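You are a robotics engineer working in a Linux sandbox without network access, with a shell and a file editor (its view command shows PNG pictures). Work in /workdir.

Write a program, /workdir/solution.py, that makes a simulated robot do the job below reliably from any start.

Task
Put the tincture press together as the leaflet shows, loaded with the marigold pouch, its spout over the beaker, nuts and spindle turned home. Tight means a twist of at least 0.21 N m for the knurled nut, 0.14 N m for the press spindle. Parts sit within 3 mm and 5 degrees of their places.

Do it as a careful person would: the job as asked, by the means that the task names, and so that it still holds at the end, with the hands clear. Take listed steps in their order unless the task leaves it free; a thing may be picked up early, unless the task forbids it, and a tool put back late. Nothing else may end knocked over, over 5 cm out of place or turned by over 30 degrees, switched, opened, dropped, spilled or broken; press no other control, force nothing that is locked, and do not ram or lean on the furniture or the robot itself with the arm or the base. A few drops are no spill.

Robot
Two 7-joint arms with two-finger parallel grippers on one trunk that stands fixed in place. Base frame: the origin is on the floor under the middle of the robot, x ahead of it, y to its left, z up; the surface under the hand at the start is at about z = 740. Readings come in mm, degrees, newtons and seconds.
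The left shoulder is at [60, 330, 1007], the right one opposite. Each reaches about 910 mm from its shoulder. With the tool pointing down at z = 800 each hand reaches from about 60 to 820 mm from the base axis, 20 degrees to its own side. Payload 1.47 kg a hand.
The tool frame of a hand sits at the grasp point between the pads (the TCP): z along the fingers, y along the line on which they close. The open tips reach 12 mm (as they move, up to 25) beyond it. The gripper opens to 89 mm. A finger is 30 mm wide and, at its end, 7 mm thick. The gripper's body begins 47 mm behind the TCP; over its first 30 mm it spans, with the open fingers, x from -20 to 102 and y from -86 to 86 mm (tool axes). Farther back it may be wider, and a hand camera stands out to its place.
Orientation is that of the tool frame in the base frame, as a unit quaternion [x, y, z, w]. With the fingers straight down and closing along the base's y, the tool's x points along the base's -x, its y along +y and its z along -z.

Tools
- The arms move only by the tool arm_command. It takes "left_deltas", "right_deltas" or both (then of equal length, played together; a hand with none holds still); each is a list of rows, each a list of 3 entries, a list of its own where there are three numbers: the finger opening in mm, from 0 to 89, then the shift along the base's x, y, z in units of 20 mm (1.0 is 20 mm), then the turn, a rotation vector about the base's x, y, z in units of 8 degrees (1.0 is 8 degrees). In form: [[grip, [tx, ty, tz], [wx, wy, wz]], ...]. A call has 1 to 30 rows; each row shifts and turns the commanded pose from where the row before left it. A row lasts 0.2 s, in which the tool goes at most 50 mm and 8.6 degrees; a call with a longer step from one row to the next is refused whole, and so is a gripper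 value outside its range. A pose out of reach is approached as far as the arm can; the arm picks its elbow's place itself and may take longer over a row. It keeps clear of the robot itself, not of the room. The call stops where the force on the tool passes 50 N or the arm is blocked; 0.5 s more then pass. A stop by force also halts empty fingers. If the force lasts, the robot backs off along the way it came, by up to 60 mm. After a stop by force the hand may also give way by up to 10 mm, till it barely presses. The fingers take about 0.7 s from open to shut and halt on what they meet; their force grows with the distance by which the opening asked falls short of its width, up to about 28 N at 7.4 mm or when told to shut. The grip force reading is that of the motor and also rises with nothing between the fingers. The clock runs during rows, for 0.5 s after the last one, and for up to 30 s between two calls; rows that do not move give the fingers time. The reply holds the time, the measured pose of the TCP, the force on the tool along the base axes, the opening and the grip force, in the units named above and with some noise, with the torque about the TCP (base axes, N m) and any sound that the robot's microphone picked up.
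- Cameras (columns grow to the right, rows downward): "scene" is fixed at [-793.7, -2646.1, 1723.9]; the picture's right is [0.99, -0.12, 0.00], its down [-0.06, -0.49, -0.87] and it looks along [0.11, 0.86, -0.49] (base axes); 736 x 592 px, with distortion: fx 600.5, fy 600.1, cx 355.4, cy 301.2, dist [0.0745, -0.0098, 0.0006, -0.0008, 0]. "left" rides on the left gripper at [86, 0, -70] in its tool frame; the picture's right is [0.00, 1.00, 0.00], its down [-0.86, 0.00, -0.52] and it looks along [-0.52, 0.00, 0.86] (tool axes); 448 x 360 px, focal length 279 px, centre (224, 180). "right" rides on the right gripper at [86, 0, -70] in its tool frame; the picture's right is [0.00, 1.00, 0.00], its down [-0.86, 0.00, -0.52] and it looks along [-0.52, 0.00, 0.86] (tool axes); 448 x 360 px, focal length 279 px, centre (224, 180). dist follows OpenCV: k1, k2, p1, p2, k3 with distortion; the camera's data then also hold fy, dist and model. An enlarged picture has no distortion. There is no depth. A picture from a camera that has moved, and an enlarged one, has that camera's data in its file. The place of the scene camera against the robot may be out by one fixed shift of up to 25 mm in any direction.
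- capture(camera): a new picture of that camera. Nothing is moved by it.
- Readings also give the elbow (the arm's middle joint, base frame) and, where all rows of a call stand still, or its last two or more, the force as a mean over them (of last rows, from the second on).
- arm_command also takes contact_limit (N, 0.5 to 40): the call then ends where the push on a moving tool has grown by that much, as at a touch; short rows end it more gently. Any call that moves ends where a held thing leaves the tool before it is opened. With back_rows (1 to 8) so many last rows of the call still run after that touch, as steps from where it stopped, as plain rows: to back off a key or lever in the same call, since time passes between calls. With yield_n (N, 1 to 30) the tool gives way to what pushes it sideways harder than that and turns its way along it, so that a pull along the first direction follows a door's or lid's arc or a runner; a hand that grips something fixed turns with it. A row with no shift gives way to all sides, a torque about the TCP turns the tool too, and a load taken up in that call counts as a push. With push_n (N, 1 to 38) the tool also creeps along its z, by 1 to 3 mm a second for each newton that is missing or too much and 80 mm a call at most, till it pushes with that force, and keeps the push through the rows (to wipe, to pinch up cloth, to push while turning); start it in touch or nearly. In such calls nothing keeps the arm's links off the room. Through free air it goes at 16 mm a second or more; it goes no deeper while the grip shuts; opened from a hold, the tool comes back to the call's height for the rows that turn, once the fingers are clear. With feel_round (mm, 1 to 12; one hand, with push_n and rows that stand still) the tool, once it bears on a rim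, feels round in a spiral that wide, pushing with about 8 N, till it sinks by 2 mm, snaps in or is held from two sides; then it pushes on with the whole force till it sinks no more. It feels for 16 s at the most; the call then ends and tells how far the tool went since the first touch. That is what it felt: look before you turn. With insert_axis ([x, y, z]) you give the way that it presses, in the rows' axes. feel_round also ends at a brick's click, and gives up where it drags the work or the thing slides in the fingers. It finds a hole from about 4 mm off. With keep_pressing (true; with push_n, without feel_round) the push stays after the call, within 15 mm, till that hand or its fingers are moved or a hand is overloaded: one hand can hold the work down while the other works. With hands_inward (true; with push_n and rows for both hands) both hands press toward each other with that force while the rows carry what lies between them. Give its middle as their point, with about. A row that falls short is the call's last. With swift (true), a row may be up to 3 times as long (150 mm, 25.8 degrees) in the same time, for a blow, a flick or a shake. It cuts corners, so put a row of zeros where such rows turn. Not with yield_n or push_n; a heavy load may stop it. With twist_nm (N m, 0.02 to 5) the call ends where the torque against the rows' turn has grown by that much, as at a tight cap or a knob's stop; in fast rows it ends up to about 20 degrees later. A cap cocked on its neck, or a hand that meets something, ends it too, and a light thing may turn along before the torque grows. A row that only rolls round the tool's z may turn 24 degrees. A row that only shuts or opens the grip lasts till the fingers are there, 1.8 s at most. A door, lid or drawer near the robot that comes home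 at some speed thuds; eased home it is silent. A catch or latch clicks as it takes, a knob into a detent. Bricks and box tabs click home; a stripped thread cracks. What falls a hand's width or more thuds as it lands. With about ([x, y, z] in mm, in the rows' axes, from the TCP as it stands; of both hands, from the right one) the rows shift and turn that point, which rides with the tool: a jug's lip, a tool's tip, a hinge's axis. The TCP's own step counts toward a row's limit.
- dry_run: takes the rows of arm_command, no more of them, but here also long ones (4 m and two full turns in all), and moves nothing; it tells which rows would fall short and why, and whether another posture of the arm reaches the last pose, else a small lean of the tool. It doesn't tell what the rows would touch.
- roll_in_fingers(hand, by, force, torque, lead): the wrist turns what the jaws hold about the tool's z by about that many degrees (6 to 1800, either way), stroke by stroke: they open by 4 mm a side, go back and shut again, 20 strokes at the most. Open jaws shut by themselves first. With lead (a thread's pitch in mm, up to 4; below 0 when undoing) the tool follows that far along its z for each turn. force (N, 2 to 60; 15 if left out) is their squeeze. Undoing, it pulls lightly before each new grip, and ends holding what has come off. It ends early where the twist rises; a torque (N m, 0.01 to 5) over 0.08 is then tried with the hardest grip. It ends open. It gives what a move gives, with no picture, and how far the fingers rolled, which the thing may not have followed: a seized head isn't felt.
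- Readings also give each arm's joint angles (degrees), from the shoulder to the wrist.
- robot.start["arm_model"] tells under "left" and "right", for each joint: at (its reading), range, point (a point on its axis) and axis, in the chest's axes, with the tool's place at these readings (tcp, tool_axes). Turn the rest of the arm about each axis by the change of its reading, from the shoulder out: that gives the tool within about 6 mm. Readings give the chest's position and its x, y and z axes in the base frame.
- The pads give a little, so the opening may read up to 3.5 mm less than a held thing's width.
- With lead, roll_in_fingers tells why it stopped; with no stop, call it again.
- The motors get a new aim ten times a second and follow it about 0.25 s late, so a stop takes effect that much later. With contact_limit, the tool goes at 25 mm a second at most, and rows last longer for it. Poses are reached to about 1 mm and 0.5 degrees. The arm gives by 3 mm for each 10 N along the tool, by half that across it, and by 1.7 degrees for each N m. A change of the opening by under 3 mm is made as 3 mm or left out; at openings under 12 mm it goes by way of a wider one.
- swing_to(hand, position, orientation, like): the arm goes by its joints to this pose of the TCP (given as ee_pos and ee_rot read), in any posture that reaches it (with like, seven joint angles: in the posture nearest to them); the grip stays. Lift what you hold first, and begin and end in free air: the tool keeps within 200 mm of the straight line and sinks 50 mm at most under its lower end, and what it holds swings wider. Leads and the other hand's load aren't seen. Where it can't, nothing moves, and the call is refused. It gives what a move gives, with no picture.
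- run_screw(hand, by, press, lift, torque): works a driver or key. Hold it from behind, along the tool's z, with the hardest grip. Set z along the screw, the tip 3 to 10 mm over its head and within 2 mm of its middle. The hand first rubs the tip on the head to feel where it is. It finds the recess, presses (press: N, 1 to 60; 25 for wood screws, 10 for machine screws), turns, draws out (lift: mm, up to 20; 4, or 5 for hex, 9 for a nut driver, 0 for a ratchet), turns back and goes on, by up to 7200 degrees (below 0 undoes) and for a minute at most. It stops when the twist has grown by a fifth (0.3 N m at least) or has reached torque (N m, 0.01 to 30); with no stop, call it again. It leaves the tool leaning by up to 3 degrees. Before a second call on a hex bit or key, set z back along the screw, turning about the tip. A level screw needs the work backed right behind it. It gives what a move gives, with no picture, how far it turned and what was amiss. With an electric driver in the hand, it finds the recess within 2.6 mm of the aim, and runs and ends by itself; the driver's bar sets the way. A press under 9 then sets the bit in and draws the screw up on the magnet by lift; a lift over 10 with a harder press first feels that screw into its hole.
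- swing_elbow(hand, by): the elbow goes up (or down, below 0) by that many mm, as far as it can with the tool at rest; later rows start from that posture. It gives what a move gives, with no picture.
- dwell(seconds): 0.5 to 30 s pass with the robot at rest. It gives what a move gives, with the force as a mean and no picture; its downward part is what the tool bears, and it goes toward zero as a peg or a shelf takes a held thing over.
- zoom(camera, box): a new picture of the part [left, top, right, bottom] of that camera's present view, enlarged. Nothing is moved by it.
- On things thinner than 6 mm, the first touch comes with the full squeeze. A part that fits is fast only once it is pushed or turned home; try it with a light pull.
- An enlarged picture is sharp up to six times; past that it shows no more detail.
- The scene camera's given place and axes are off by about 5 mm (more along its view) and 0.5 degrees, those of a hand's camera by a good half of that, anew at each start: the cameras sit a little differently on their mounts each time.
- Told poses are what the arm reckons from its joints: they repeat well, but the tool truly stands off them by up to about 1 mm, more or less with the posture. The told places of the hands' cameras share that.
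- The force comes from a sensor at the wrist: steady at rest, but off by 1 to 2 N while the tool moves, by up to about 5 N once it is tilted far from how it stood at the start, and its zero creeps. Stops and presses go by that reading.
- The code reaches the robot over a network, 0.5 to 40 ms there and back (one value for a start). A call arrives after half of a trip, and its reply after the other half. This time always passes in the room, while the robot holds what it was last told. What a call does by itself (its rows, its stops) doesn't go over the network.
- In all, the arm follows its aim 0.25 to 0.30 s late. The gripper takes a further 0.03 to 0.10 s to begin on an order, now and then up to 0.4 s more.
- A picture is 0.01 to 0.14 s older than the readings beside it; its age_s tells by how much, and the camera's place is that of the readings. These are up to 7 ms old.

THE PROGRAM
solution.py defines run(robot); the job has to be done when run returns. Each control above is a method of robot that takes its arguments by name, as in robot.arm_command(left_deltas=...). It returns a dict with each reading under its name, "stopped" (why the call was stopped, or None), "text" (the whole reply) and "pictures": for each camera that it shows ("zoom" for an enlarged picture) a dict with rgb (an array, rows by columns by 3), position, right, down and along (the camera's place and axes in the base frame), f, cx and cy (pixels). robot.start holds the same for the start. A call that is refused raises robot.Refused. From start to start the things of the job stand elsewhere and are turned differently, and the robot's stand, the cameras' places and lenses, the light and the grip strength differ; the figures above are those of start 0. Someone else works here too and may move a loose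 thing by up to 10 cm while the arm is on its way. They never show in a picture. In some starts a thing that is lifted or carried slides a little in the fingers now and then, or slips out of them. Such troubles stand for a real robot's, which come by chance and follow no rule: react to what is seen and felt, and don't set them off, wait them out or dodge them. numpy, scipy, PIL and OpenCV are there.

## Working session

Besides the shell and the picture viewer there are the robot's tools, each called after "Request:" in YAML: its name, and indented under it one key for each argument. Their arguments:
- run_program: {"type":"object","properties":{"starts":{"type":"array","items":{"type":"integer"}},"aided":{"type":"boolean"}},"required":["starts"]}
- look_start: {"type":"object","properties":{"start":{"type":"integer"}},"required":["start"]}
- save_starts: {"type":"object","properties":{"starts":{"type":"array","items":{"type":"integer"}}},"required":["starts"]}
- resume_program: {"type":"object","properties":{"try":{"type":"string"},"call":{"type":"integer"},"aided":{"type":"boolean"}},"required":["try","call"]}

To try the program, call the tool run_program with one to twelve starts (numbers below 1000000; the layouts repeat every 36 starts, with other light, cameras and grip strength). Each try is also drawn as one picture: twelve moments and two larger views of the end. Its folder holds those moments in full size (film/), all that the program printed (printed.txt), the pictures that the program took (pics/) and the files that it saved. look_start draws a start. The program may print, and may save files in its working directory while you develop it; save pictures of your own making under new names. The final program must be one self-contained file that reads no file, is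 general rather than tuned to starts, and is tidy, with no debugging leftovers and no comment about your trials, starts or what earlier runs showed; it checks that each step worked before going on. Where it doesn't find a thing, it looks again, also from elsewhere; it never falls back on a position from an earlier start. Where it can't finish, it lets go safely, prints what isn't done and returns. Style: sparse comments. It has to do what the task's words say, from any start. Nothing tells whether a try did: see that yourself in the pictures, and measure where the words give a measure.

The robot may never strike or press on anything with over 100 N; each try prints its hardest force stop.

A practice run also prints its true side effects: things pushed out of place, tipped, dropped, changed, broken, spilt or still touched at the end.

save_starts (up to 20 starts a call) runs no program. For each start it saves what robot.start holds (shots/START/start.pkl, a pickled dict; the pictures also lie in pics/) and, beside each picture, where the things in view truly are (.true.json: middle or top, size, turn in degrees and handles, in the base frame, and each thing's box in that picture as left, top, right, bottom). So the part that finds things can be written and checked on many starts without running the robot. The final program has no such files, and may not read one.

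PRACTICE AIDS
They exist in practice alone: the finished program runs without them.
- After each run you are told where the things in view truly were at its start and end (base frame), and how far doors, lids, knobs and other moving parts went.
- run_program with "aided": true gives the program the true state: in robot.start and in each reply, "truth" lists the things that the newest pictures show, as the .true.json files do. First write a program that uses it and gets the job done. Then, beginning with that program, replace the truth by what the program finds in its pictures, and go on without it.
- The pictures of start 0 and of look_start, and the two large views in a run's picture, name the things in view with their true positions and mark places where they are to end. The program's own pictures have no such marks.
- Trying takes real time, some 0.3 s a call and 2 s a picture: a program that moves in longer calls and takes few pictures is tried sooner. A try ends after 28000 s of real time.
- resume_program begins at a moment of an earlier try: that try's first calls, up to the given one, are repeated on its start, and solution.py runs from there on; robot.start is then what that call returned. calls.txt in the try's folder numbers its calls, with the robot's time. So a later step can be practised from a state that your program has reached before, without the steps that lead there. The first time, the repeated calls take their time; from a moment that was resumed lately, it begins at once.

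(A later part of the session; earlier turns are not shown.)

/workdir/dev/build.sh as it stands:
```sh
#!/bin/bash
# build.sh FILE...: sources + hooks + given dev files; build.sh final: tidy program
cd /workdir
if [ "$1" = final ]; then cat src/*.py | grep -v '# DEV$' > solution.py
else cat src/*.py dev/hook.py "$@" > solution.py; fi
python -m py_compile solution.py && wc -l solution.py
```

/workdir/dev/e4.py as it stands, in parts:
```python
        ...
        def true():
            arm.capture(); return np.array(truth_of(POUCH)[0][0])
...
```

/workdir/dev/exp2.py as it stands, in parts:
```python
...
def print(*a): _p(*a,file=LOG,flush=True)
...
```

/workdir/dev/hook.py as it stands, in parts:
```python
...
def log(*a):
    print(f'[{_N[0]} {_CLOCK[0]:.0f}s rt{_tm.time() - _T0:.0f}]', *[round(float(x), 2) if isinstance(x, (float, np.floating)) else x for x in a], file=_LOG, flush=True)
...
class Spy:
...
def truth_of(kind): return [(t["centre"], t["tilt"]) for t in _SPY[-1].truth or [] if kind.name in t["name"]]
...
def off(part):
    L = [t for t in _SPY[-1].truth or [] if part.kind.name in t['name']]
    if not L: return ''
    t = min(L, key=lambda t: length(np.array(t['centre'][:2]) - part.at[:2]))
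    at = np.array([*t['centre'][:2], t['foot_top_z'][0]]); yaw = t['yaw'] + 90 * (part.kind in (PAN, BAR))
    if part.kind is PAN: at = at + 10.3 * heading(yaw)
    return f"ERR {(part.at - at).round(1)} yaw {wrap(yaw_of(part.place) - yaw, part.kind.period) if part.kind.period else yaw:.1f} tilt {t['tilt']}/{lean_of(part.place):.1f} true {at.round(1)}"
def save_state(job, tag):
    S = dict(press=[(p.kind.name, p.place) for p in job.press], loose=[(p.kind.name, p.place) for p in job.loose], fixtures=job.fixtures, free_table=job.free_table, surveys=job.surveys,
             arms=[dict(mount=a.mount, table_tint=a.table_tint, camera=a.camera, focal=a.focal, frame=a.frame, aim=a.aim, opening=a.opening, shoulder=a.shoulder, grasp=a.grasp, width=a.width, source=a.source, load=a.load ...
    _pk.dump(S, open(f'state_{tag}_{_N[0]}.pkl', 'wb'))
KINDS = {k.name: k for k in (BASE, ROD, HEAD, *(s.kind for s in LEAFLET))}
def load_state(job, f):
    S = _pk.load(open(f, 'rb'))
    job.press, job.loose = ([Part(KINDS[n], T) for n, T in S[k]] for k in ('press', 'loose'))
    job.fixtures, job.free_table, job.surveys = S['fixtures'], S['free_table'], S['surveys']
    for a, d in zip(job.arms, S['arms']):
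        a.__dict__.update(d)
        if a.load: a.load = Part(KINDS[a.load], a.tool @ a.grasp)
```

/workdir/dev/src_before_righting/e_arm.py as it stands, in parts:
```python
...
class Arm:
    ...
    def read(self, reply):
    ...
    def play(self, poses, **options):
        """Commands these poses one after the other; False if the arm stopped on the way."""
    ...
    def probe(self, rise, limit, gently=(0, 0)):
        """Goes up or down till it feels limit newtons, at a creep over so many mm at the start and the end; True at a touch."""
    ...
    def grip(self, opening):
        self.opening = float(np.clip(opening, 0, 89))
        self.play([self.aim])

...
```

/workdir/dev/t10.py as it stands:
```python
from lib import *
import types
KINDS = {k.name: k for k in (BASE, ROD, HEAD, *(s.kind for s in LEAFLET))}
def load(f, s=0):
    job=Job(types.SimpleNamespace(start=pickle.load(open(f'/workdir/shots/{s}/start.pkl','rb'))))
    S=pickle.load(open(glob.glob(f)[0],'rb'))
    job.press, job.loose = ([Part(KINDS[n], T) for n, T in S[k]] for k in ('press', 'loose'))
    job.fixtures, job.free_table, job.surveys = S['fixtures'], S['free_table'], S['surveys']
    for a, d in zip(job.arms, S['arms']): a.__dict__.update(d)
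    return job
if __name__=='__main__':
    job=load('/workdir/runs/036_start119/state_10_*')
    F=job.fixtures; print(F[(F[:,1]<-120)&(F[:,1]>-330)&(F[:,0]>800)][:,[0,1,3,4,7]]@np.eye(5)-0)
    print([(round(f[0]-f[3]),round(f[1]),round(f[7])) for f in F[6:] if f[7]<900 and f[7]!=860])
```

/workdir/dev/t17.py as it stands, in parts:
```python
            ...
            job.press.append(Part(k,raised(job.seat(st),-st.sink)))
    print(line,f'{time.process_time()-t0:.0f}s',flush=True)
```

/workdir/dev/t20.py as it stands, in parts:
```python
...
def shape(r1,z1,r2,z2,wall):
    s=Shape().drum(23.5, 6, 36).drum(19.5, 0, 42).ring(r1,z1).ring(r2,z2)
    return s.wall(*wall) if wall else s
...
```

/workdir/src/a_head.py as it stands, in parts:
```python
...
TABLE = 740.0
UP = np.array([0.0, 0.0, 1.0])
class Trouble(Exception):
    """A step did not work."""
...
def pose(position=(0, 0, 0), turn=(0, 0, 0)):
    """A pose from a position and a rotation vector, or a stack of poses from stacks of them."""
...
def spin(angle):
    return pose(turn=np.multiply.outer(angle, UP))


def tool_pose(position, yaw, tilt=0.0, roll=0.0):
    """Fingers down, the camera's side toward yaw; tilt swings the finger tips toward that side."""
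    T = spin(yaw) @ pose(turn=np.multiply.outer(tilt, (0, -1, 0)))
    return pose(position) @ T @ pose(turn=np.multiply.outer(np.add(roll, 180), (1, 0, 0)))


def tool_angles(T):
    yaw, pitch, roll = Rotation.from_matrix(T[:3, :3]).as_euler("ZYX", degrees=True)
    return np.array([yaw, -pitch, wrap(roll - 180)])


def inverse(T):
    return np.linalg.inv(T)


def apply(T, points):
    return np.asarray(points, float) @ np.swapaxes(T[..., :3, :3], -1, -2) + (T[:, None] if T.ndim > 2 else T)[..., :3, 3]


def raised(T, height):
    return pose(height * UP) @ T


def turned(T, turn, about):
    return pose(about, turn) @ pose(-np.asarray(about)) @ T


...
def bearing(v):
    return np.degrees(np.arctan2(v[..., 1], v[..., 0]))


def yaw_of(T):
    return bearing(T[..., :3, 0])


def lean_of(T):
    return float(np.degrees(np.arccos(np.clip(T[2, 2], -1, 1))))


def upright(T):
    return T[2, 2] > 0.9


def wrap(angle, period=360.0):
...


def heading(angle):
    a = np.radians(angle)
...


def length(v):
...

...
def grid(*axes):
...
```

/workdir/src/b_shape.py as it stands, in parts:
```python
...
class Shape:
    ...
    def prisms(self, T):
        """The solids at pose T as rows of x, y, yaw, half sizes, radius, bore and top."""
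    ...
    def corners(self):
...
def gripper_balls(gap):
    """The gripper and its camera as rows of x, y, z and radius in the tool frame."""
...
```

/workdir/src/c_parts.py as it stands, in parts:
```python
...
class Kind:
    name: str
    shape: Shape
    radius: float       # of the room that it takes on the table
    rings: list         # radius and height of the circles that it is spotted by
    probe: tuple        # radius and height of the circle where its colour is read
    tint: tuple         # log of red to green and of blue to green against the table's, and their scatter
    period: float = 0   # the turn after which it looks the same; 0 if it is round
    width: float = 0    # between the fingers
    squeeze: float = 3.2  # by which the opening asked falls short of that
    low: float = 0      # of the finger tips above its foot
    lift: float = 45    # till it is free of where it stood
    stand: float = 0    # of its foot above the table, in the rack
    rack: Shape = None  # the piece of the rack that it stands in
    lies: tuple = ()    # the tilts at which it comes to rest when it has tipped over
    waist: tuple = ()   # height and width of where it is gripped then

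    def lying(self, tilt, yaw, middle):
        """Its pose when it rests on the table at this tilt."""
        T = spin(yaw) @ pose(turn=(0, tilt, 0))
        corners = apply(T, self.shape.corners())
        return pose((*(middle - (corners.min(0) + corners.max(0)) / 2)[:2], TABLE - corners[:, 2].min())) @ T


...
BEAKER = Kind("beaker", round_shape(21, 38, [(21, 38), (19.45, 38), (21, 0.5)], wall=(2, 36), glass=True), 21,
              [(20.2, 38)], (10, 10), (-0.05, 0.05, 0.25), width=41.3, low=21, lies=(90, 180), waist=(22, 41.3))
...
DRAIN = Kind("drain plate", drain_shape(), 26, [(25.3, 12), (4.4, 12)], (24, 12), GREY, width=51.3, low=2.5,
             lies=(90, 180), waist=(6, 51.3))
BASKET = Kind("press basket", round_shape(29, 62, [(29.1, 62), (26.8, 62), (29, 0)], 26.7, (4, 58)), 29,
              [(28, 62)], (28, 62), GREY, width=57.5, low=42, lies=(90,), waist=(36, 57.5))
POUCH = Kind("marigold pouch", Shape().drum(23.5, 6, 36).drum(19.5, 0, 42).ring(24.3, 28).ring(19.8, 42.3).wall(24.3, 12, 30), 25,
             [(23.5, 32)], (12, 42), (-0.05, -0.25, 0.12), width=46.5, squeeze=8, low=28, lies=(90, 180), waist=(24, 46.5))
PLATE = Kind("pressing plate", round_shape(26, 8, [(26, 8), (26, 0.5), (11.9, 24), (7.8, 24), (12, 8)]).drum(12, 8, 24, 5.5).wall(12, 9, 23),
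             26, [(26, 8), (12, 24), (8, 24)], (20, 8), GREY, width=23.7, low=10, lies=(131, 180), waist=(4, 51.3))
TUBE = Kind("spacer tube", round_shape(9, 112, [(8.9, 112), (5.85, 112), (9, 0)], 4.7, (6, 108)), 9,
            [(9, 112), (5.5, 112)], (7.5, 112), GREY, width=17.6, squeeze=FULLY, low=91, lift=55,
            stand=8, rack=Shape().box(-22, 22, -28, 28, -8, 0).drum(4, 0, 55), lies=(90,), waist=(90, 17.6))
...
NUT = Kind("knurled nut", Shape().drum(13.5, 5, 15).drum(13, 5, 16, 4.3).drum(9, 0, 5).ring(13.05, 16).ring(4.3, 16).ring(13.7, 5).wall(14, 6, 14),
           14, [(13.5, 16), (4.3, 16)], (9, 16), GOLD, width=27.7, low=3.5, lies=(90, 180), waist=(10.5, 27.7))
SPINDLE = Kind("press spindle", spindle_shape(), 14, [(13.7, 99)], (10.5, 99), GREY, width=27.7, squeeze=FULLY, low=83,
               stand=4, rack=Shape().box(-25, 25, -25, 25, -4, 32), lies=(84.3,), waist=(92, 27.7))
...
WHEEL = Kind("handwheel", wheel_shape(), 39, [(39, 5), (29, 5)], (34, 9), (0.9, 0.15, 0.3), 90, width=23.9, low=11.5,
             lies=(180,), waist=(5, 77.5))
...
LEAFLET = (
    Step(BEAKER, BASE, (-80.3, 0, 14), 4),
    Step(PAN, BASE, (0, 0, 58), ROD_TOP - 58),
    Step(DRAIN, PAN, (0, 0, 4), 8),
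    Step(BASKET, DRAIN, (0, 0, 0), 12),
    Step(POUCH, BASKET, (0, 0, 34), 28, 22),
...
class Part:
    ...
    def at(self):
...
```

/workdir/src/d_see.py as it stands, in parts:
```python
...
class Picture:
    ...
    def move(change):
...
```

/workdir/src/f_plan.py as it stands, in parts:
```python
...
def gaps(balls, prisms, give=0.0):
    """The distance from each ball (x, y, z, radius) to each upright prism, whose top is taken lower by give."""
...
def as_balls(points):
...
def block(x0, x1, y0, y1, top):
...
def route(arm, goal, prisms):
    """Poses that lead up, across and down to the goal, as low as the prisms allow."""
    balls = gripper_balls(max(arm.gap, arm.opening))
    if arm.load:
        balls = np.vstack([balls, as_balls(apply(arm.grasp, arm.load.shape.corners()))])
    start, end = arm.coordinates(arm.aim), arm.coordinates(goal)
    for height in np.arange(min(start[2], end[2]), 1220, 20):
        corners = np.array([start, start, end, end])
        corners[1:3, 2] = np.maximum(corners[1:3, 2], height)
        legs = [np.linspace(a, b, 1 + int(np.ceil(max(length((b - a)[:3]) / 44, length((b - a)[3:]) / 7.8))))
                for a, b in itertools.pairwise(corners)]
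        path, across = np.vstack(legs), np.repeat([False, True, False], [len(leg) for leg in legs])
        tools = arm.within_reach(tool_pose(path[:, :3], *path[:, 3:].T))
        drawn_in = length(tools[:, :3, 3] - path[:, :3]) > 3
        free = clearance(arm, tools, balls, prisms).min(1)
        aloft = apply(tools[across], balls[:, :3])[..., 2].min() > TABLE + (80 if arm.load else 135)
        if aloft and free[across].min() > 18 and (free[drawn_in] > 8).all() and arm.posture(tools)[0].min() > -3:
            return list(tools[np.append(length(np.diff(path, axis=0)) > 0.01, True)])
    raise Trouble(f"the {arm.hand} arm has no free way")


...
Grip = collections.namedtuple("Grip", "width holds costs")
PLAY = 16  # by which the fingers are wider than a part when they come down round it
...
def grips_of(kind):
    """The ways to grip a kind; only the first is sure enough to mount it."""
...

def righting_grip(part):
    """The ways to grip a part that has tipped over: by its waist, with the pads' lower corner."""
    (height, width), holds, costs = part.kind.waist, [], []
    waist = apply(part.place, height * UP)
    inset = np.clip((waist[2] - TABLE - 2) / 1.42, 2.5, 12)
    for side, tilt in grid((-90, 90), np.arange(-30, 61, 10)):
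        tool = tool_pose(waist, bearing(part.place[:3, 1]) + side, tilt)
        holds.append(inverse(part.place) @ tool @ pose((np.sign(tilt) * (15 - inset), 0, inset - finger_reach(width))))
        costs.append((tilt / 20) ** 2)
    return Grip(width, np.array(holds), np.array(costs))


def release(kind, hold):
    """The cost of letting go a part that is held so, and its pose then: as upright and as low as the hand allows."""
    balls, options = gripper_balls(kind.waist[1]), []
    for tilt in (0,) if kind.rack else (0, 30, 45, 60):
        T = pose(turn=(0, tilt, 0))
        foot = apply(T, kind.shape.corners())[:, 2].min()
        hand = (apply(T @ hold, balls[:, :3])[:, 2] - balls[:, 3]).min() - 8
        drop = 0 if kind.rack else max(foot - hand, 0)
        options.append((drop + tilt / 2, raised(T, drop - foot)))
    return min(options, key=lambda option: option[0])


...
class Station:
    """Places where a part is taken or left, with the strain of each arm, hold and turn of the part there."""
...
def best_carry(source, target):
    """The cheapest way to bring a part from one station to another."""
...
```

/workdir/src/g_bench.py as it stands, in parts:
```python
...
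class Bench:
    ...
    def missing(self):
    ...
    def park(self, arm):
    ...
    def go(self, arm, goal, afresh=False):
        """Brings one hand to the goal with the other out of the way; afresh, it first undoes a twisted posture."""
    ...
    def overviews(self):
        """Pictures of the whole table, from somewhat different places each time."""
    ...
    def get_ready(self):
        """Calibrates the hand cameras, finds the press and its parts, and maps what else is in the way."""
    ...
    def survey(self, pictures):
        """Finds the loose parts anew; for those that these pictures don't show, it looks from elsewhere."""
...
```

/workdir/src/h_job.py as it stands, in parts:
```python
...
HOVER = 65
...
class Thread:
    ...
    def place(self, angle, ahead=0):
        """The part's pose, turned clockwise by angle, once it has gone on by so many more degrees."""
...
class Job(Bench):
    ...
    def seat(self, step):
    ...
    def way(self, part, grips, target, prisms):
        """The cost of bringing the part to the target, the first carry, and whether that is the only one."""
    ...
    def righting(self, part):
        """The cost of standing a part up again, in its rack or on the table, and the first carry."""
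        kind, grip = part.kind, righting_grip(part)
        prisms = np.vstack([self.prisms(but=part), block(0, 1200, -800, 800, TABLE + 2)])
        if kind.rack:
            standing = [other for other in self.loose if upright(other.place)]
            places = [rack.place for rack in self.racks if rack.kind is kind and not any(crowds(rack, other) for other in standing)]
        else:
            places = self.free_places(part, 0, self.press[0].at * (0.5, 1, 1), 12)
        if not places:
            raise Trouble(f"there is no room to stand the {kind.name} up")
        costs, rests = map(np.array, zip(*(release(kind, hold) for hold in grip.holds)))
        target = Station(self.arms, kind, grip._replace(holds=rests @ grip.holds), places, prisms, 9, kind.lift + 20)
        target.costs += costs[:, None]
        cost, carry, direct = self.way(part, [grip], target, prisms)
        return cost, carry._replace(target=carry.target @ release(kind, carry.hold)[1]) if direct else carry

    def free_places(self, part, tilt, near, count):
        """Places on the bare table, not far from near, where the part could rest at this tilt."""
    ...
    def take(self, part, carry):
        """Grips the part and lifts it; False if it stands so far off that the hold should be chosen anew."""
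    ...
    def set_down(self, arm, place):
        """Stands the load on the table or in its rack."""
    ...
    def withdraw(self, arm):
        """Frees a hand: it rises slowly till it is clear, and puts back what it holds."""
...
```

```bash
cd /workdir && sed -i 's/self.free_places(part, 0, self.press\[0\].at \* (0.5, 1, 1), 12)/self.free_places(part, 0, (450, 0.7 * part.at[1], TABLE), 12)/' src/h_job.py && cd dev && cat > t21.py <<'EOF'
from t10 import *
import time,lib
rng=np.random.default_rng(int(sys.argv[2]) if len(sys.argv)>2 else 0)
def hop(job,arm,goal): arm.aim=route(arm,goal,job.prisms())[-1]
files=sorted(glob.glob('/workdir/runs/04[01]*/state_0_*'))
for name in sys.argv[1].split(','):
  k=next(s.kind for s in LEAFLET if name in s.kind.name); idx=[s.kind for s in LEAFLET].index(k)
  for tilt in k.lies:
    for f in rng.choice(files,6,replace=False):
        job=load(f); job.racks=[Part(p.kind,pose(p.at)) for p in job.loose if p.kind.rack]
        for st in LEAFLET[:idx]:
            p=next(p for p in job.loose if p.kind is st.kind); job.loose.remove(p); p.place=raised(job.seat(st),-st.sink); job.press.append(p)
        part=next(p for p in job.loose if p.kind is k); home=part.at.copy()
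        for _ in range(200):
            T=k.lying(tilt,rng.uniform(0,360),home+[*rng.normal(0,70 if k.rack else 30,2),0]); c=apply(T,k.shape.corners()); c[:,2]=TABLE
            if gaps(as_balls(c),job.prisms(but=part)).min()>2: break
        part.place=T; t0=time.process_time(); line=f'{name} {tilt} {f.split("/")[3]} at {part.at[:2].astype(int)} near {gaps(as_balls(c),job.prisms(but=part)).min():.0f} '
        try:
            for _ in range(3):
                cost,c=job.righting(part); arm=c.arm
                if np.isinf(cost): line+='INF'; break
                line+=f'| {arm.hand[0]} cost {cost:.0f} {tool_angles(c.source@c.hold).round()[:2]} -> {tool_angles(c.target@c.hold).round()[:2]} lean {lean_of(c.target):.0f} drop {apply(c.target,k.shape.corners())[:,2].min()-TABLE:.0f} at {c.target[:2,3].astype(int)} '
                for a in job.arms: a.aim=a.rest
                arm.gap=arm.opening=min(89,c.width+PLAY); hop(job,arm,raised(c.source@c.hold,HOVER))
                job.loose.remove(part); arm.load,arm.grasp=part,inverse(c.hold); arm.gap=arm.opening=c.width; arm.aim=raised(c.source@c.hold,k.lift)
                hop(job,arm,raised(c.target,k.lift+15)@c.hold); arm.load=None; part.place=c.target; job.loose.append(part)
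                if lean_of(c.target)<tilt-10: break
        except Trouble as e: line+=f'!!! {e}'
        print(line,f'{time.process_time()-t0:.0f}s',flush=True)
EOF
(timeout 500 python t21.py tube,spindle,nut,drain > /tmp/o1 2>&1 &  timeout 500 python t21.py beaker,basket,pouch,pressing,wheel > /tmp/o2 2>&1; wait); cat /tmp/o1 /tmp/o2
```

```text
tube 90 040_start148 at [ 488 -203] near 20 INF 0s
tube 90 040_start155 at [ 778 -316] near 29 | r cost 108 [-72.  -0.] -> [45. -0.] lean 90 drop 0 at [579 139] | l cost 34 [-135.  -30.] -> [-10.  60.] lean 0 drop 8 at [ 687 -254]  1s
tube 90 040_start151 at [ 786 -275] near 4 INF 0s
tube 90 041_start161 at [ 644 -114] near 5 INF 0s
tube 90 040_start144 at [ 646 -137] near 16 | r cost 110 [140.  -0.] -> [ 0. -0.] lean 90 drop 0 at [556 140] | r cost 37 [-0. 50.] -> [-90. -40.] lean 0 drop 8 at [ 588 -310]  1s
tube 90 041_start156 at [ 581 -108] near 17 | l cost 101 [-150.  -10.] -> [  0. -10.] lean 90 drop 0 at [ 396 -260] | r cost 94 [ -0. -10.] -> [ 90. -10.] lean 90 drop 0 at [340  76] | l cost 22 [-90. -10.] -> [20. 80.] lean 0 drop 8 at [ 537 -104]  1s
spindle 84.3 040_start147 at [ 791 -429] near 8 | r cost 29 [-18.  20.] -> [130. -64.] lean 0 drop 4 at [ 688 -327]  0s
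spindle 84.3 040_start145 at [ 503 -432] near 32 | r cost 19 [ 19. -10.] -> [-60.  74.] lean 0 drop 4 at [ 587 -330]  0s
spindle 84.3 041_start160 at [ 571 -268] near 76 | r cost 17 [131. -10.] -> [-50.  74.] lean 0 drop 4 at [ 688 -229]  0s
spindle 84.3 040_start148 at [ 673 -160] near 17 | r cost 16 [-87. -10.] -> [120.  74.] lean 0 drop 4 at [ 538 -230]  0s
spindle 84.3 041_start157 at [ 596 -298] near 12 | r cost 17 [-77. -10.] -> [-60.  74.] lean 0 drop 4 at [ 638 -277]  0s
spindle 84.3 041_start156 at [495 -54] near 18 | r cost 57 [82. 40.] -> [-60. -44.] lean 0 drop 4 at [ 537 -229]  0s
nut 90 040_start145 at [ 646 -251] near 24 | r cost 62 [84. -0.] -> [-60.  60.] lean 30 drop 12 at [ 460 -180]  1s
nut 90 041_start158 at [ 539 -350] near 51 | r cost 50 [96. -0.] -> [-50.  60.] lean 30 drop 12 at [420 -20]  1s
nut 90 041_start156 at [567  17] near 6 INF 2s
nut 90 040_start144 at [ 386 -129] near 55 | l cost 41 [-139.   -0.] -> [-10.  60.] lean 30 drop 12 at [ 460 -220]  1s
nut 90 041_start191 at [ 447 -219] near 84 | r cost 42 [ 6. -0.] -> [-30.  60.] lean 30 drop 12 at [500 100]  1s
nut 90 041_start161 at [ 734 -202] near 33 | r cost 49 [-26.  -0.] -> [-40.  60.] lean 30 drop 12 at [420  20]  1s
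nut 180 040_start147 at [ 506 -212] near 51 | l cost 128 [ 3. 60.] -> [-130.  -60.] lean 60 drop 57 at [500  20]  4s
nut 180 040_start155 at [ 834 -241] near 31 | r cost 140 [61. 60.] -> [110. -60.] lean 60 drop 57 at [ 460 -100]  4s
nut 180 041_start157 at [ 578 -379] near 71 | r cost 131 [-61.  60.] -> [-10. -60.] lean 60 drop 57 at [ 380 -380]  4s
nut 180 041_start153 at [ 528 -129] near 121 | l cost 125 [24. 60.] -> [-130.  -60.] lean 60 drop 57 at [460 -20]  4s
nut 180 040_start149 at [715 -57] near 45 | r cost 133 [96. 60.] -> [110. -60.] lean 60 drop 57 at [380 -20]  4s
nut 180 040_start144 at [297 -82] near 136 | l cost 128 [-141.   60.] -> [ 50. -60.] lean 60 drop 57 at [420 100]  5s
drain 90 040_start144 at [671 -36] near 40 | r cost 47 [119.  30.] -> [ 50. -15.] lean 45 drop 2 at [340  20]  1s
drain 90 040_start145 at [560 251] near 72 | l cost 38 [ 28. -10.] -> [40. 50.] lean 30 drop 12 at [460 220]  1s
drain 90 040_start150 at [646 113] near 44 | l cost 38 [73. 20.] -> [ 10. -40.] lean 30 drop 11 at [420 300]  1s
drain 90 041_start159 at [628 116] near 34 | l cost 53 [-49.  10.] -> [-90.  55.] lean 45 drop 3 at [500 260]  1s
drain 90 041_start157 at [536 348] near 48 | l cost 38 [-25. -10.] -> [-30. -40.] lean 60 drop 0 at [420 420]  1s
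drain 90 041_start161 at [694 -25] near 11 | r cost 81 [99. 20.] -> [-40. -40.] lean 30 drop 11 at [ 420 -300]  1s
drain 180 040_start148 at [680 547] near 94 | l cost 108 [74. 60.] -> [ 40. -60.] lean 60 drop 47 at [340 380]  0s
drain 180 041_start158 at [757  63] near 26 | r cost 123 [-18.  60.] -> [140. -60.] lean 60 drop 47 at [460  60]  2s
drain 180 041_start160 at [629 276] near 80 | l cost 110 [-77.  60.] -> [ 60. -60.] lean 60 drop 47 at [460 300]  0s
drain 180 040_start150 at [652 102] near 31 | l cost 121 [-91.  60.] -> [ 10. -60.] lean 60 drop 47 at [340 260]  3s
drain 180 040_start146 at [862 -92] near 17 INF 2s
drain 180 041_start153 at [758 239] near 61 | l cost 109 [-72.  60.] -> [ 60. -60.] lean 60 drop 47 at [460 300]  0s
beaker 90 040_start148 at [571  23] near 4 | r cost 58 [157. -10.] -> [-80. -40.] lean 60 drop 0 at [ 660 -220]  1s
beaker 90 040_start155 at [ 736 -307] near 11 INF 1s
beaker 90 040_start151 at [460   6] near 41 | r cost 24 [63. -0.] -> [-10.  60.] lean 30 drop 0 at [580 140]  1s
beaker 90 041_start161 at [ 476 -226] near 27 | r cost 32 [108.  -0.] -> [ 0. 60.] lean 30 drop 0 at [460 140]  1s
beaker 90 040_start144 at [ 330 -183] near 21 | r cost 28 [ 45. -30.] -> [-30.  60.] lean 0 drop 8 at [660  60]  1s
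beaker 90 041_start156 at [428 208] near 34 | l cost 30 [42. 30.] -> [-60. -30.] lean 30 drop 0 at [300 140]  1s
beaker 180 041_start158 at [ 591 -241] near 4 | l cost 108 [-1. 60.] -> [ 30. -60.] lean 60 drop 40 at [420  60]  0s
beaker 180 041_start156 at [392 214] near 65 | r cost 121 [12. 50.] -> [100. -70.] lean 60 drop 62 at [300  20]  3s
beaker 180 041_start191 at [ 799 -321] near 69 | r cost 144 [66. 40.] -> [120. -80.] lean 60 drop 82 at [ 460 -100]  2s
beaker 180 041_start159 at [373  29] near 2 | l cost 109 [56. 60.] -> [-90. -60.] lean 60 drop 40 at [300  20]  0s
beaker 180 041_start161 at [ 429 -161] near 51 | l cost 103 [31. 60.] -> [  0. -60.] lean 60 drop 40 at [420 180]  0s
beaker 180 040_start149 at [ 504 -112] near 32 | r cost 105 [-47.  60.] -> [-10. -60.] lean 60 drop 40 at [ 420 -420]  0s
basket 90 040_start144 at [672 217] near 50 | l cost 24 [19. -0.] -> [-70.  60.] lean 30 drop 0 at [540 220]  1s
basket 90 041_start158 at [545 396] near 109 | l cost 12 [ 33. -30.] -> [-100.   60.] lean 0 drop 0 at [540 180]  1s
basket 90 041_start161 at [406 300] near 155 | l cost 13 [-118.  -30.] -> [-80.  60.] lean 0 drop 0 at [620 220]  1s
basket 90 040_start149 at [478 490] near 116 | l cost 16 [131. -30.] -> [90. 60.] lean 0 drop 0 at [540 460]  1s
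basket 90 041_start153 at [677 473] near 139 | l cost 22 [-26.  -0.] -> [60. 60.] lean 30 drop 0 at [660 420]  1s
basket 90 040_start146 at [570  96] near 61 | r cost 14 [-0. 50.] -> [ 90. -40.] lean 0 drop 0 at [ 500 -140]  1s
pouch 90 040_start144 at [698 376] near 145 | l cost 30 [11. 10.] -> [  0. -35.] lean 45 drop 0 at [420 340]  1s
pouch 90 040_start146 at [732 385] near 118 | l cost 22 [-96. -30.] -> [60. 60.] lean 0 drop 6 at [620 260]  1s
pouch 90 040_start148 at [559 228] near 48 | l cost 28 [ 41. -10.] -> [-60.  50.] lean 30 drop 0 at [580 260]  1s
pouch 90 041_start153 at [617 284] near 86 | l cost 23 [-12.  -0.] -> [-60.  60.] lean 30 drop 0 at [660 340]  1s
pouch 90 041_start161 at [686 113] near 26 INF 1s
pouch 90 041_start159 at [582 435] near 152 | l cost 24 [-10. -10.] -> [-60.  50.] lean 30 drop 0 at [580 340]  1s
pouch 180 040_start150 at [551 170] near 80 | l cost 99 [-101.   60.] -> [ 10. -60.] lean 60 drop 40 at [380 220]  0s
pouch 180 040_start148 at [469 276] near 85 | l cost 104 [-106.   60.] -> [  0. -60.] lean 60 drop 40 at [300 300]  0s
pouch 180 041_start159 at [602 446] near 139 | l cost 98 [89. 60.] -> [ 20. -60.] lean 60 drop 40 at [380 380]  0s
pouch 180 040_start147 at [819 334] near 148 | l cost 98 [35. 60.] -> [-40. -60.] lean 60 drop 40 at [460 340] !!! the left arm has no free way 0s
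pouch 180 041_start160 at [704 420] near 111 | l cost 98 [63. 60.] -> [ 50. -60.] lean 60 drop 40 at [460 300]  0s
pouch 180 040_start146 at [792 371] near 121 | l cost 98 [55. 60.] -> [ 50. -60.] lean 60 drop 40 at [500 260]  0s
pressing 131 041_start161 at [431  31] near 40 | r cost 44 [104. -20.] -> [10. 66.] lean 45 drop 9 at [580 220] !!! the right arm has no free way 1s
pressing 131 040_start147 at [421  56] near 106 | l cost 44 [-69. -20.] -> [-110.   66.] lean 45 drop 9 at [580 180]  1s
pressing 131 040_start148 at [368 -77] near 29 | r cost 50 [149. -30.] -> [10. 56.] lean 45 drop 9 at [420 220]  1s
pressing 131 040_start150 at [364  68] near 74 | r cost 45 [-15. -20.] -> [-10.  66.] lean 45 drop 9 at [540 180]  1s
pressing 131 041_start153 at [532 209] near 67 | l cost 48 [34. 40.] -> [ 10. -31.] lean 60 drop 4 at [460 380]  1s
pressing 131 041_start191 at [ 780 -116] near 30 INF 1s
pressing 180 041_start157 at [405 -35] near 65 | l cost 102 [45. 60.] -> [ 50. -60.] lean 60 drop 44 at [420 140]  0s
pressing 180 040_start150 at [326 -11] near 94 | l cost 105 [-140.   60.] -> [ 20. -60.] lean 60 drop 44 at [340 140]  0s
pressing 180 041_start156 at [338 -91] near 15 | l cost 119 [61. 60.] -> [-90. -60.] lean 60 drop 44 at [300  60]  0s
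pressing 180 041_start159 at [328 120] near 43 | r cost 123 [-64.  50.] -> [100. -70.] lean 60 drop 66 at [340 -60]  4s
pressing 180 041_start160 at [423 142] near 101 | r cost 102 [-29.  60.] -> [160. -60.] lean 60 drop 44 at [500 140]  0s
pressing 180 040_start151 at [816 166] near 41 | l cost 100 [-43.  60.] -> [-80. -60.] lean 60 drop 44 at [500 300] !!! the left arm has no free way 0s
wheel 180 041_start159 at [ 674 -285] near 78 | r cost 112 [60. 50.] -> [-45. -70.] lean 60 drop 60 at [ 340 -260]  0s
wheel 180 040_start149 at [ 546 -312] near 51 | r cost 105 [-91.  60.] -> [  0. -60.] lean 60 drop 39 at [ 420 -300]  0s
wheel 180 040_start144 at [ 448 -422] near 77 | r cost 122 [-129.   50.] -> [ -0. -70.] lean 60 drop 60 at [ 380 -300]  1s
wheel 180 041_start157 at [ 398 -231] near 178 | l cost 99 [-120.   60.] -> [-135.  -60.] lean 60 drop 39 at [420 -60]  0s
wheel 180 040_start145 at [ 453 -225] near 74 | l cost 100 [22. 60.] -> [180. -60.] lean 60 drop 39 at [ 460 -220]  0s
wheel 180 040_start151 at [ 720 -526] near 64 | r cost 95 [-81.  60.] -> [ 90. -60.] lean 60 drop 39 at [ 500 -300]  0s
```

```bash
cd /workdir && python - <<'EOF'
import re
def sub(f, a, b):
    s=open(f).read(); assert s.count(a)==1, (f,a,s.count(a))
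    open(f,'w').write(s.replace(a,b))
C='src/c_parts.py'
s=open(C).read()
s=re.sub(r'waist=\(([\d.]+, [\d.]+)\)\)',r'waists=[(\1)])',s)
s=s.replace("waists=[(90, 17.6)]","waists=[(90, 17.6), (56, 17.6), (20, 17.6)]").replace("waists=[(92, 27.7)]","waists=[(92, 27.7), (38, 9.8)]")
s=s.replace("    waist: tuple = ()   # height and width of where it is gripped then","    waists: list = ()   # height and width of where it is gripped then; it is stood up by the first")
open(C,'w').write(s)
F='src/f_plan.py'
sub(F,'''def righting_grip(part):
    """The ways to grip a part that has tipped over: by its waist, with the pads' lower corner."""
    (height, width), holds, costs = part.kind.waist, [], []
    waist = apply(part.place, height * UP)
''','''def waist_grip(part, height, width):
    """The ways to grip a part that has tipped over, at this height of its own, with the pads' lower corner."""
    waist, holds, costs = apply(part.place, height * UP), [], []
''')
sub(F,'''def release(kind, hold):
    """The cost of letting go a part that is held so, and its pose then: as upright and as low as the hand allows."""
    balls, options = gripper_balls(kind.waist[1]), []
    for tilt in (0,) if kind.rack else (0, 30, 45, 60):
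''','''def release(part, hold):
    """The cost of letting go a tipped part that is held so, and its pose then: as upright and as low as the hand allows."""
    kind, balls, options = part.kind, gripper_balls(part.kind.waists[0][1]), []
    for tilt in (0,) if kind.rack else (tilt for tilt in (0, 30, 60, 75) if tilt < lean_of(part.place) - 55):
''')
H='src/h_job.py'
sub(H,"        kind, grip = part.kind, righting_grip(part)\n","        kind, grips = part.kind, [waist_grip(part, *waist) for waist in part.kind.waists]\n")
sub(H,'''release(kind, hold) for hold in grip.holds)))
        target = Station(self.arms, kind, grip._replace(holds=rests @ grip.holds), places''','''release(part, hold) for hold in grips[0].holds)))
        target = Station(self.arms, kind, grips[0]._replace(holds=rests @ grips[0].holds), places''')
sub(H,"self.way(part, [grip], target, prisms)","self.way(part, grips, target, prisms)")
sub(H,"release(kind, carry.hold)[1]","release(part, carry.hold)[1]")
EOF
cd dev; sed -i "s/hop(job,arm,raised(c.source@c.hold,HOVER))/hop(job,arm,raised(c.source@c.hold,HOVER)); line+='ok '/" t21.py
(timeout 500 python t21.py tube,tube,spindle,nut,drain 1 > /tmp/o1 2>&1 &  timeout 500 python t21.py beaker,basket,pouch,pressing,wheel 0 > /tmp/o2 2>&1; wait); cat /tmp/o1; grep -E "INF|!!!" /tmp/o2; grep -E "180" /tmp/o2 | cut -c1-140 | awk 'NR%3==0'
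```

```text
tube 90 041_start156 at [484 -76] near 29 | l cost 49 [ 10. -20.] -> [10. 70.] lean 0 drop 8 at [ 537 -104] ok  0s
tube 90 040_start150 at [ 553 -256] near 4 INF 1s
tube 90 041_start160 at [ 789 -143] near 28 INF 1s
tube 90 040_start149 at [ 518 -167] near 8 | r cost 67 [ 42. -30.] -> [-30.  60.] lean 0 drop 8 at [ 638 -104] ok  0s
tube 90 040_start146 at [ 679 -238] near 15 INF 1s
tube 90 040_start144 at [ 646 -341] near 28 INF 1s
tube 90 040_start145 at [ 629 -332] near 8 | r cost 103 [69. 10.] -> [-0. 10.] lean 90 drop 0 at [364 100] ok | l cost 25 [  0. -20.] -> [10. 70.] lean 0 drop 8 at [ 587 -205] ok  1s
tube 90 041_start157 at [ 600 -252] near 9 INF 1s
tube 90 040_start151 at [ 701 -161] near 18 INF 1s
tube 90 040_start149 at [672  -7] near 6 | r cost 103 [-61. -10.] -> [ 45. -10.] lean 90 drop 0 at [380 100] ok | l cost 24 [ 45. -20.] -> [20. 70.] lean 0 drop 8 at [ 638 -104] ok  1s
tube 90 041_start158 at [ 719 -189] near 11 | r cost 124 [69. 20.] -> [90. 20.] lean 90 drop 0 at [460 196] ok | l cost 28 [-90. -20.] -> [ 0. 70.] lean 0 drop 8 at [ 638 -259] ok  1s
tube 90 041_start156 at [ 483 -137] near 15 | l cost 78 [-142.   40.] -> [-170.  -50.] lean 0 drop 8 at [ 537 -104] ok  0s
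spindle 84.3 040_start151 at [ 803 -335] near 10 | r cost 102 [-1. 20.] -> [-90.  20.] lean 84 drop 0 at [ 540 -322] ok | r cost 15 [-90. -20.] -> [50. 64.] lean 0 drop 4 at [ 738 -330] ok  1s
spindle 84.3 040_start144 at [ 671 -480] near 16 | r cost 86 [-28.  -0.] -> [135.  -0.] lean 84 drop 0 at [339  60] ok | r cost 22 [135.  20.] -> [120. -64.] lean 0 drop 4 at [ 588 -380] ok  1s
spindle 84.3 041_start160 at [ 843 -306] near 99 | r cost 17 [31. 20.] -> [-120.  -64.] lean 0 drop 4 at [ 688 -229] ok  0s
spindle 84.3 041_start153 at [ 556 -225] near 19 | r cost 18 [ 40. -10.] -> [-50.  74.] lean 0 drop 4 at [ 687 -230] ok  0s
spindle 84.3 040_start146 at [ 727 -407] near 4 INF 1s
spindle 84.3 041_start191 at [ 622 -344] near 30 | r cost 32 [93. 10.] -> [120. -74.] lean 0 drop 4 at [ 687 -379] ok  0s
nut 90 041_start159 at [ 466 -135] near 29 | l cost 52 [48. -0.] -> [-0. 60.] lean 30 drop 12 at [ 460 -220] ok  1s
nut 90 040_start155 at [ 873 -245] near 26 INF 1s
nut 90 040_start149 at [ 740 -141] near 59 | r cost 49 [-39.  20.] -> [-40. -40.] lean 30 drop 15 at [ 380 -260] ok  1s
nut 90 041_start158 at [ 514 -375] near 9 INF 1s
nut 90 041_start191 at [ 454 -235] near 62 | l cost 44 [-110.   -0.] -> [ 0. 60.] lean 30 drop 12 at [ 500 -220] ok  1s
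nut 90 041_start153 at [ 545 -154] near 115 | r cost 44 [142.  -0.] -> [-20.  60.] lean 30 drop 12 at [500  60] ok  1s
nut 180 041_start159 at [ 479 -193] near 22 | l cost 99 [11. 60.] -> [-110.  -45.] lean 75 drop 19 at [340 -20] ok  1s
nut 180 040_start144 at [ 350 -154] near 87 | l cost 99 [-120.   60.] -> [-110.  -45.] lean 75 drop 19 at [380  20] ok  0s
nut 180 041_start158 at [ 543 -282] near 25 | r cost 112 [126. -30.] -> [-60.  75.] lean 75 drop 40 at [420  20] ok  0s
nut 180 041_start153 at [ 483 -192] near 160 | l cost 94 [ 6. 60.] -> [-140.  -45.] lean 75 drop 19 at [460 -60] ok  0s
nut 180 041_start157 at [ 562 -343] near 52 | r cost 99 [-63.  60.] -> [-10. -45.] lean 75 drop 19 at [ 380 -380] ok  0s
nut 180 040_start150 at [ 538 -262] near 15 | l cost 101 [-18.  60.] -> [-150.  -45.] lean 75 drop 19 at [ 420 -140] !!! the left arm has no free way 0s
drain 90 040_start146 at [812 -68] near 27 INF 1s
drain 90 040_start145 at [572 219] near 56 | l cost 37 [102.  20.] -> [-10. -40.] lean 30 drop 11 at [340 260] ok  1s
drain 90 040_start148 at [613 539] near 132 | l cost 36 [-13.   0.] -> [-90.  60.] lean 30 drop 10 at [540 340] ok  1s
drain 90 041_start157 at [589 329] near 60 | l cost 57 [11. 10.] -> [ 50. -50.] lean 30 drop 28 at [420 140] ok  1s
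drain 90 040_start151 at [489  66] near 94 | r cost 32 [67. -0.] -> [-10.  60.] lean 30 drop 10 at [580 140] ok  1s
drain 90 040_start150 at [650  93] near 46 | l cost 38 [-123.   20.] -> [ 10. -40.] lean 30 drop 11 at [420 300] ok  1s
drain 180 040_start146 at [806 -70] near 22 INF 2s
drain 180 041_start156 at [544 299] near 63 | l cost 83 [52. 60.] -> [ 10. -45.] lean 75 drop 8 at [300 260] ok  0s
drain 180 040_start155 at [473 -42] near 46 | l cost 77 [37. 60.] -> [ 50. -45.] lean 75 drop 8 at [500 260] ok  0s
drain 180 041_start157 at [610 292] near 26 | l cost 78 [-102.   60.] -> [-40. -45.] lean 75 drop 8 at [420 460] ok  0s
drain 180 040_start150 at [639  74] near 7 | l cost 81 [-100.   60.] -> [ -0. -45.] lean 75 drop 8 at [340 260] ok  0s
drain 180 041_start158 at [741  51] near 43 | l cost 83 [-76.  60.] -> [ 10. -45.] lean 75 drop 8 at [420 220] ok  0s
beaker 90 040_start155 at [ 736 -307] near 11 INF 1s
pouch 90 041_start161 at [686 113] near 26 INF 1s
pouch 180 040_start147 at [819 334] near 148 | l cost 72 [35. 60.] -> [ -0. -45.] lean 75 drop 7 at [460 340] !!! the left arm has no free way 0s
pressing 131 041_start191 at [ 780 -116] near 30 INF 1s
pressing 180 040_start151 at [816 166] near 41 | l cost 72 [-43.  60.] -> [ 40. -45.] lean 75 drop 9 at [500 300] !!! the left arm has no free way 0s
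beaker 180 041_start191 at [ 799 -321] near 69 | r cost 92 [126. -30.] -> [-60.  75.] lean 75 drop 23 at [460 -60] ok  0s
beaker 180 040_start149 at [ 504 -112] near 32 | r cost 80 [-47.  60.] -> [-10. -45.] lean 75 drop 8 at [ 420 -420] ok  0s
pouch 180 040_start148 at [469 276] near 85 | l cost 79 [-106.   60.] -> [ 10. -45.] lean 75 drop 7 at [380 340] ok  0s
pouch 180 041_start160 at [704 420] near 111 | l cost 73 [63. 60.] -> [ 10. -45.] lean 75 drop 7 at [460 300] ok  0s
pressing 180 041_start157 at [405 -35] near 65 | l cost 74 [45. 60.] -> [ 30. -45.] lean 75 drop 9 at [420 140] ok  0s
pressing 180 041_start159 at [328 120] near 43 | l cost 80 [-64. -30.] -> [60. 75.] lean 75 drop 22 at [380 -60] ok  1s
wheel 180 041_start159 at [ 674 -285] near 78 | r cost 85 [60. 50.] -> [-45. -55.] lean 75 drop 25 at [ 380 -260] ok  0s
wheel 180 041_start157 at [ 398 -231] near 178 | l cost 69 [-120.   60.] -> [-135.  -45.] lean 75 drop 2 at [420 -60] ok  0s
```

```bash
cd /workdir && python - <<'EOF'
def sub(f, a, b):
    s=open(f).read(); assert s.count(a)==1, (f,a,s.count(a))
    open(f,'w').write(s.replace(a,b))
F='src/f_plan.py'
sub(F,'''    for height in np.arange(min(start[2], end[2]), 1220, 20):
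        corners = np.array([start, start, end, end])
        corners[1:3, 2] = np.maximum(corners[1:3, 2], height)
''','''    for most, height in grid((90, 30), np.arange(min(start[2], end[2]), 1220, 20)):
        corners = np.array([start, start, end, end])
        corners[1:3, 2] = np.maximum(corners[1:3, 2], height)
        corners[1:3, 4] = np.clip(corners[1:3, 4], -most, most)
''')
sub(F,"        drawn_in = length(tools[:, :3, 3] - path[:, :3]) > 3\n","        crooked = (length(tools[:, :3, 3] - path[:, :3]) > 3) | (most < 90)\n")
sub(F,"free[drawn_in]","free[crooked]")
sub(F,'''as low as the prisms allow."""''','''as low as the prisms allow, and less tilted aloft if need be."""''')
sub('dev/hook.py','''    at = np.array([*t['centre'][:2]''','''    if not upright(part.place) or t['tilt'] > 20:
        c = part.shape.corners(); mid = apply(part.place, (c.min(0) + c.max(0)) / 2); t = min(L, key=lambda t: length(np.array(t['centre']) - mid))
        return f"LYING err {(mid - t['centre']).round(1)} tilt {t['tilt']}/{lean_of(part.place):.1f} yaw {t['yaw']}/{bearing(part.place[:3, 2]):.0f} centre {t['centre']}"
    at = np.array([*t['centre'][:2]''')
sub('dev/hook.py',"free_table=job.free_table, surveys","free_table=job.free_table, racks=[(p.kind.name, p.place) for p in job.racks], surveys")
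sub('dev/hook.py',"    job.fixtures, job.free_table, job.surveys = S","    job.racks = [Part(KINDS[n], T) for n, T in S.get('racks', [])]\n    job.fixtures, job.free_table, job.surveys = S")
EOF
cat > dev/e9.py <<'EOF'
import traceback
LIMIT = 2400
def tip(job, kind, rng, over):
    part = min((p for p in job.loose if p.kind is kind and upright(p.place)), key=lambda p: p.at[0])
    prisms = job.prisms(but=part)
    if kind.rack:
        st = Station(job.arms, kind, grips_of(kind)[0], [part.place], prisms); carry = best_carry(st, st); arm = carry.arm
        while not job.take(part, carry): carry = carry._replace(source=part.place)
        T = raised(arm.aim, rng.uniform(10, 90)); arm.move([T])
        T = pose(rng.uniform(0, 25) * heading(rng.uniform(0, 360))) @ turned(T, rng.uniform(0, 6) * heading(rng.uniform(0, 360)), T[:3, 3]); arm.move([T])
    else:
        prisms = np.vstack([prisms, block(0, 1200, -800, 800, TABLE + 2)])
        g = waist_grip(part, *kind.waists[0]); keepit = [k for k, h in enumerate(g.holds) if tool_angles(part.place @ h)[1] > 45]
        g = Grip(g.width, g.holds[keepit], -np.array([tool_angles(part.place @ g.holds[k])[1] for k in keepit]))
        st = Station(job.arms, kind, g, [part.place], prisms, rise=150); carry = best_carry(st, st); arm = carry.arm
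        if np.isinf(carry.cost): raise Trouble('cannot tip')
        while not job.take(part, carry): carry = carry._replace(source=part.place @ spin(wrap(yaw_of(carry.source) - yaw_of(part.place))))
        spot = job.free_places(part, 0, (480, 0.7 * part.at[1], TABLE), 12)[rng.integers(3)][:3, 3]
        yaw = bearing(spot - arm.shoulder) + rng.uniform(-40, 40); tilt = tool_angles(arm.aim)[1] - over
        T = tool_pose(spot, yaw, tilt); b = gripper_balls(arm.gap)
        low = min((apply(T, b[:, :3])[:, 2] - b[:, 3]).min() - 4, apply(T @ arm.grasp, kind.shape.corners())[:, 2].min() - 1)
        T = raised(T, TABLE - low); job.go(arm, raised(T, 50)); arm.probe(-50, 3)
    arm.load = None; arm.grip(arm.width + 14); arm.play([arm.aim] * 8)
    arm.move([raised(arm.aim, 40)])
def run(robot):
    job = Job(Spy(robot))
    try:
        job.get_ready()
        seed = int(round(job.press[0].at[0] / 25) * 7 + round(job.press[0].at[1] / 25) + 100 * VARIANT); rng = np.random.default_rng(seed)
        rest = [(NUT, 90), (DRAIN, 120), (BEAKER, 90), (NUT, 125), (PLATE, 115), (BASKET, 90), (POUCH, 90), (WHEEL, 120), (POUCH, 130), (PLATE, 140)]
        k = seed % 10
        for kind, over in PICK(rest, k):
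            try:
                log('=== TIP', kind.name, over)
                tip(job, kind, rng, over)
                job.dropped.add(kind); job.survey(job.overviews()); save_state(job, 'tipped')
                for n in range(5):
                    try:
                        step = next(s for s in LEAFLET if s.kind is kind)
                        lying = [p for p in job.loose if p.kind is kind and not upright(p.place)]
                        log('STATE', [(off(p)) for p in job.loose if p.kind is kind])
                        if lying: part = lying[0]; cost, carry = job.righting(part); log('RIGHTING', cost, carry.arm.hand, tool_angles(carry.source @ carry.hold), tool_angles(carry.target @ carry.hold), lean_of(carry.target), carry.target[:3, 3])
                        else:
                            if kind.rack or kind in job.missing(): break
                            part = [p for p in job.loose if p.kind is kind][-1]
                            st = Station(job.arms, kind, grips_of(kind)[0], [part.place], job.prisms(but=part)); carry = best_carry(st, st); cost = carry.cost
                        if np.isinf(cost): break
                        if not job.take(part, carry): continue
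                        job.set_down(carry.arm, carry.target if lying else carry.arm.source)
                        if not lying: break
                        job.survey(job.overviews())
                    except (Trouble, robot.Refused) as e:
                        log('TROUBLE', repr(e), truth_of(kind))
                        for arm in job.arms: job.withdraw(arm)
                        job.survey(job.overviews())
            except (Trouble, robot.Refused) as e:
                log('TROUBLE0', repr(e), truth_of(kind))
                for arm in job.arms: job.withdraw(arm)
                job.survey(job.overviews())
        for arm in job.arms: job.park(arm)
    except Exception:
        log('FAIL', traceback.format_exc())
    import resource; log('done', resource.getrusage(0).ru_maxrss // 1024, 'MB', _tm.process_time(), 's cpu')
VARIANT = 0
PICK = lambda rest, k: [(TUBE, 0), rest[k], (SPINDLE, 0), rest[(k + 3) % 10]]
EOF
dev/build.sh dev/e9.py; cd dev; python - <<'EOF'
import json,pickle
for s in range(36):
    L=json.load(open(f'/workdir/shots/{s}/pics/000_scene.true.json')); L=[v for v in L.values() if isinstance(v,list)][0]
    b=[t for t in L if t['name']=='press base'][0]['centre']; x,y=b[0]+32,b[1]
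    print(s,x,y,int(round(x/25)*7+round(y/25))%10,end=' | ')
EOF
```

```text
1941 solution.py
0 558.0 -80.0 1 | 1 558.0 -30.0 3 | Traceback (most recent call last):
  File "<stdin>", line 4, in <module>
IndexError: list index out of range
```

```bash
cd /workdir/dev; python - <<'EOF'
import json,glob
for s in range(36):
    for f in glob.glob(f'/workdir/shots/{s}/pics/*.true.json'):
        L=json.load(open(f)); L=[v for v in L.values() if isinstance(v,list)][0]
        b=[t for t in L if t['name']=='press base']
        if b: b=b[0]['centre']; x,y=b[0]+32,b[1]; print(s,x,y,int(round(x/25)*7+round(y/25))%10,end=' | '); break
EOF
```

```text
0 558.0 -80.0 1 | 1 558.0 -30.0 3 | 3 658.0 -30.0 1 | 4 508.0 70.0 3 | 5 608.0 70.0 1 | 6 558.0 -30.0 3 | 8 658.0 120.0 7 | 9 658.0 70.0 5 | 10 708.0 20.0 7 | 11 658.0 -80.0 9 | 12 508.0 70.0 3 | 13 608.0 20.0 9 | 14 608.0 -30.0 7 | 15 508.0 70.0 3 | 16 658.0 70.0 5 | 17 608.0 20.0 9 | 18 658.0 20.0 3 | 19 558.0 20.0 5 | 20 558.0 -80.0 1 | 21 558.0 70.0 7 | 22 658.0 120.0 7 | 23 708.0 20.0 7 | 24 458.0 20.0 7 | 25 708.0 20.0 7 | 26 558.0 -80.0 1 | 27 608.0 -30.0 7 | 28 458.0 20.0 7 | 29 608.0 120.0 3 | 30 658.0 70.0 5 | 31 708.0 -80.0 3 | 32 608.0 120.0 3 | 33 608.0 120.0 3 | 34 708.0 120.0 1 | 35 658.0 -80.0 9 | 
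```

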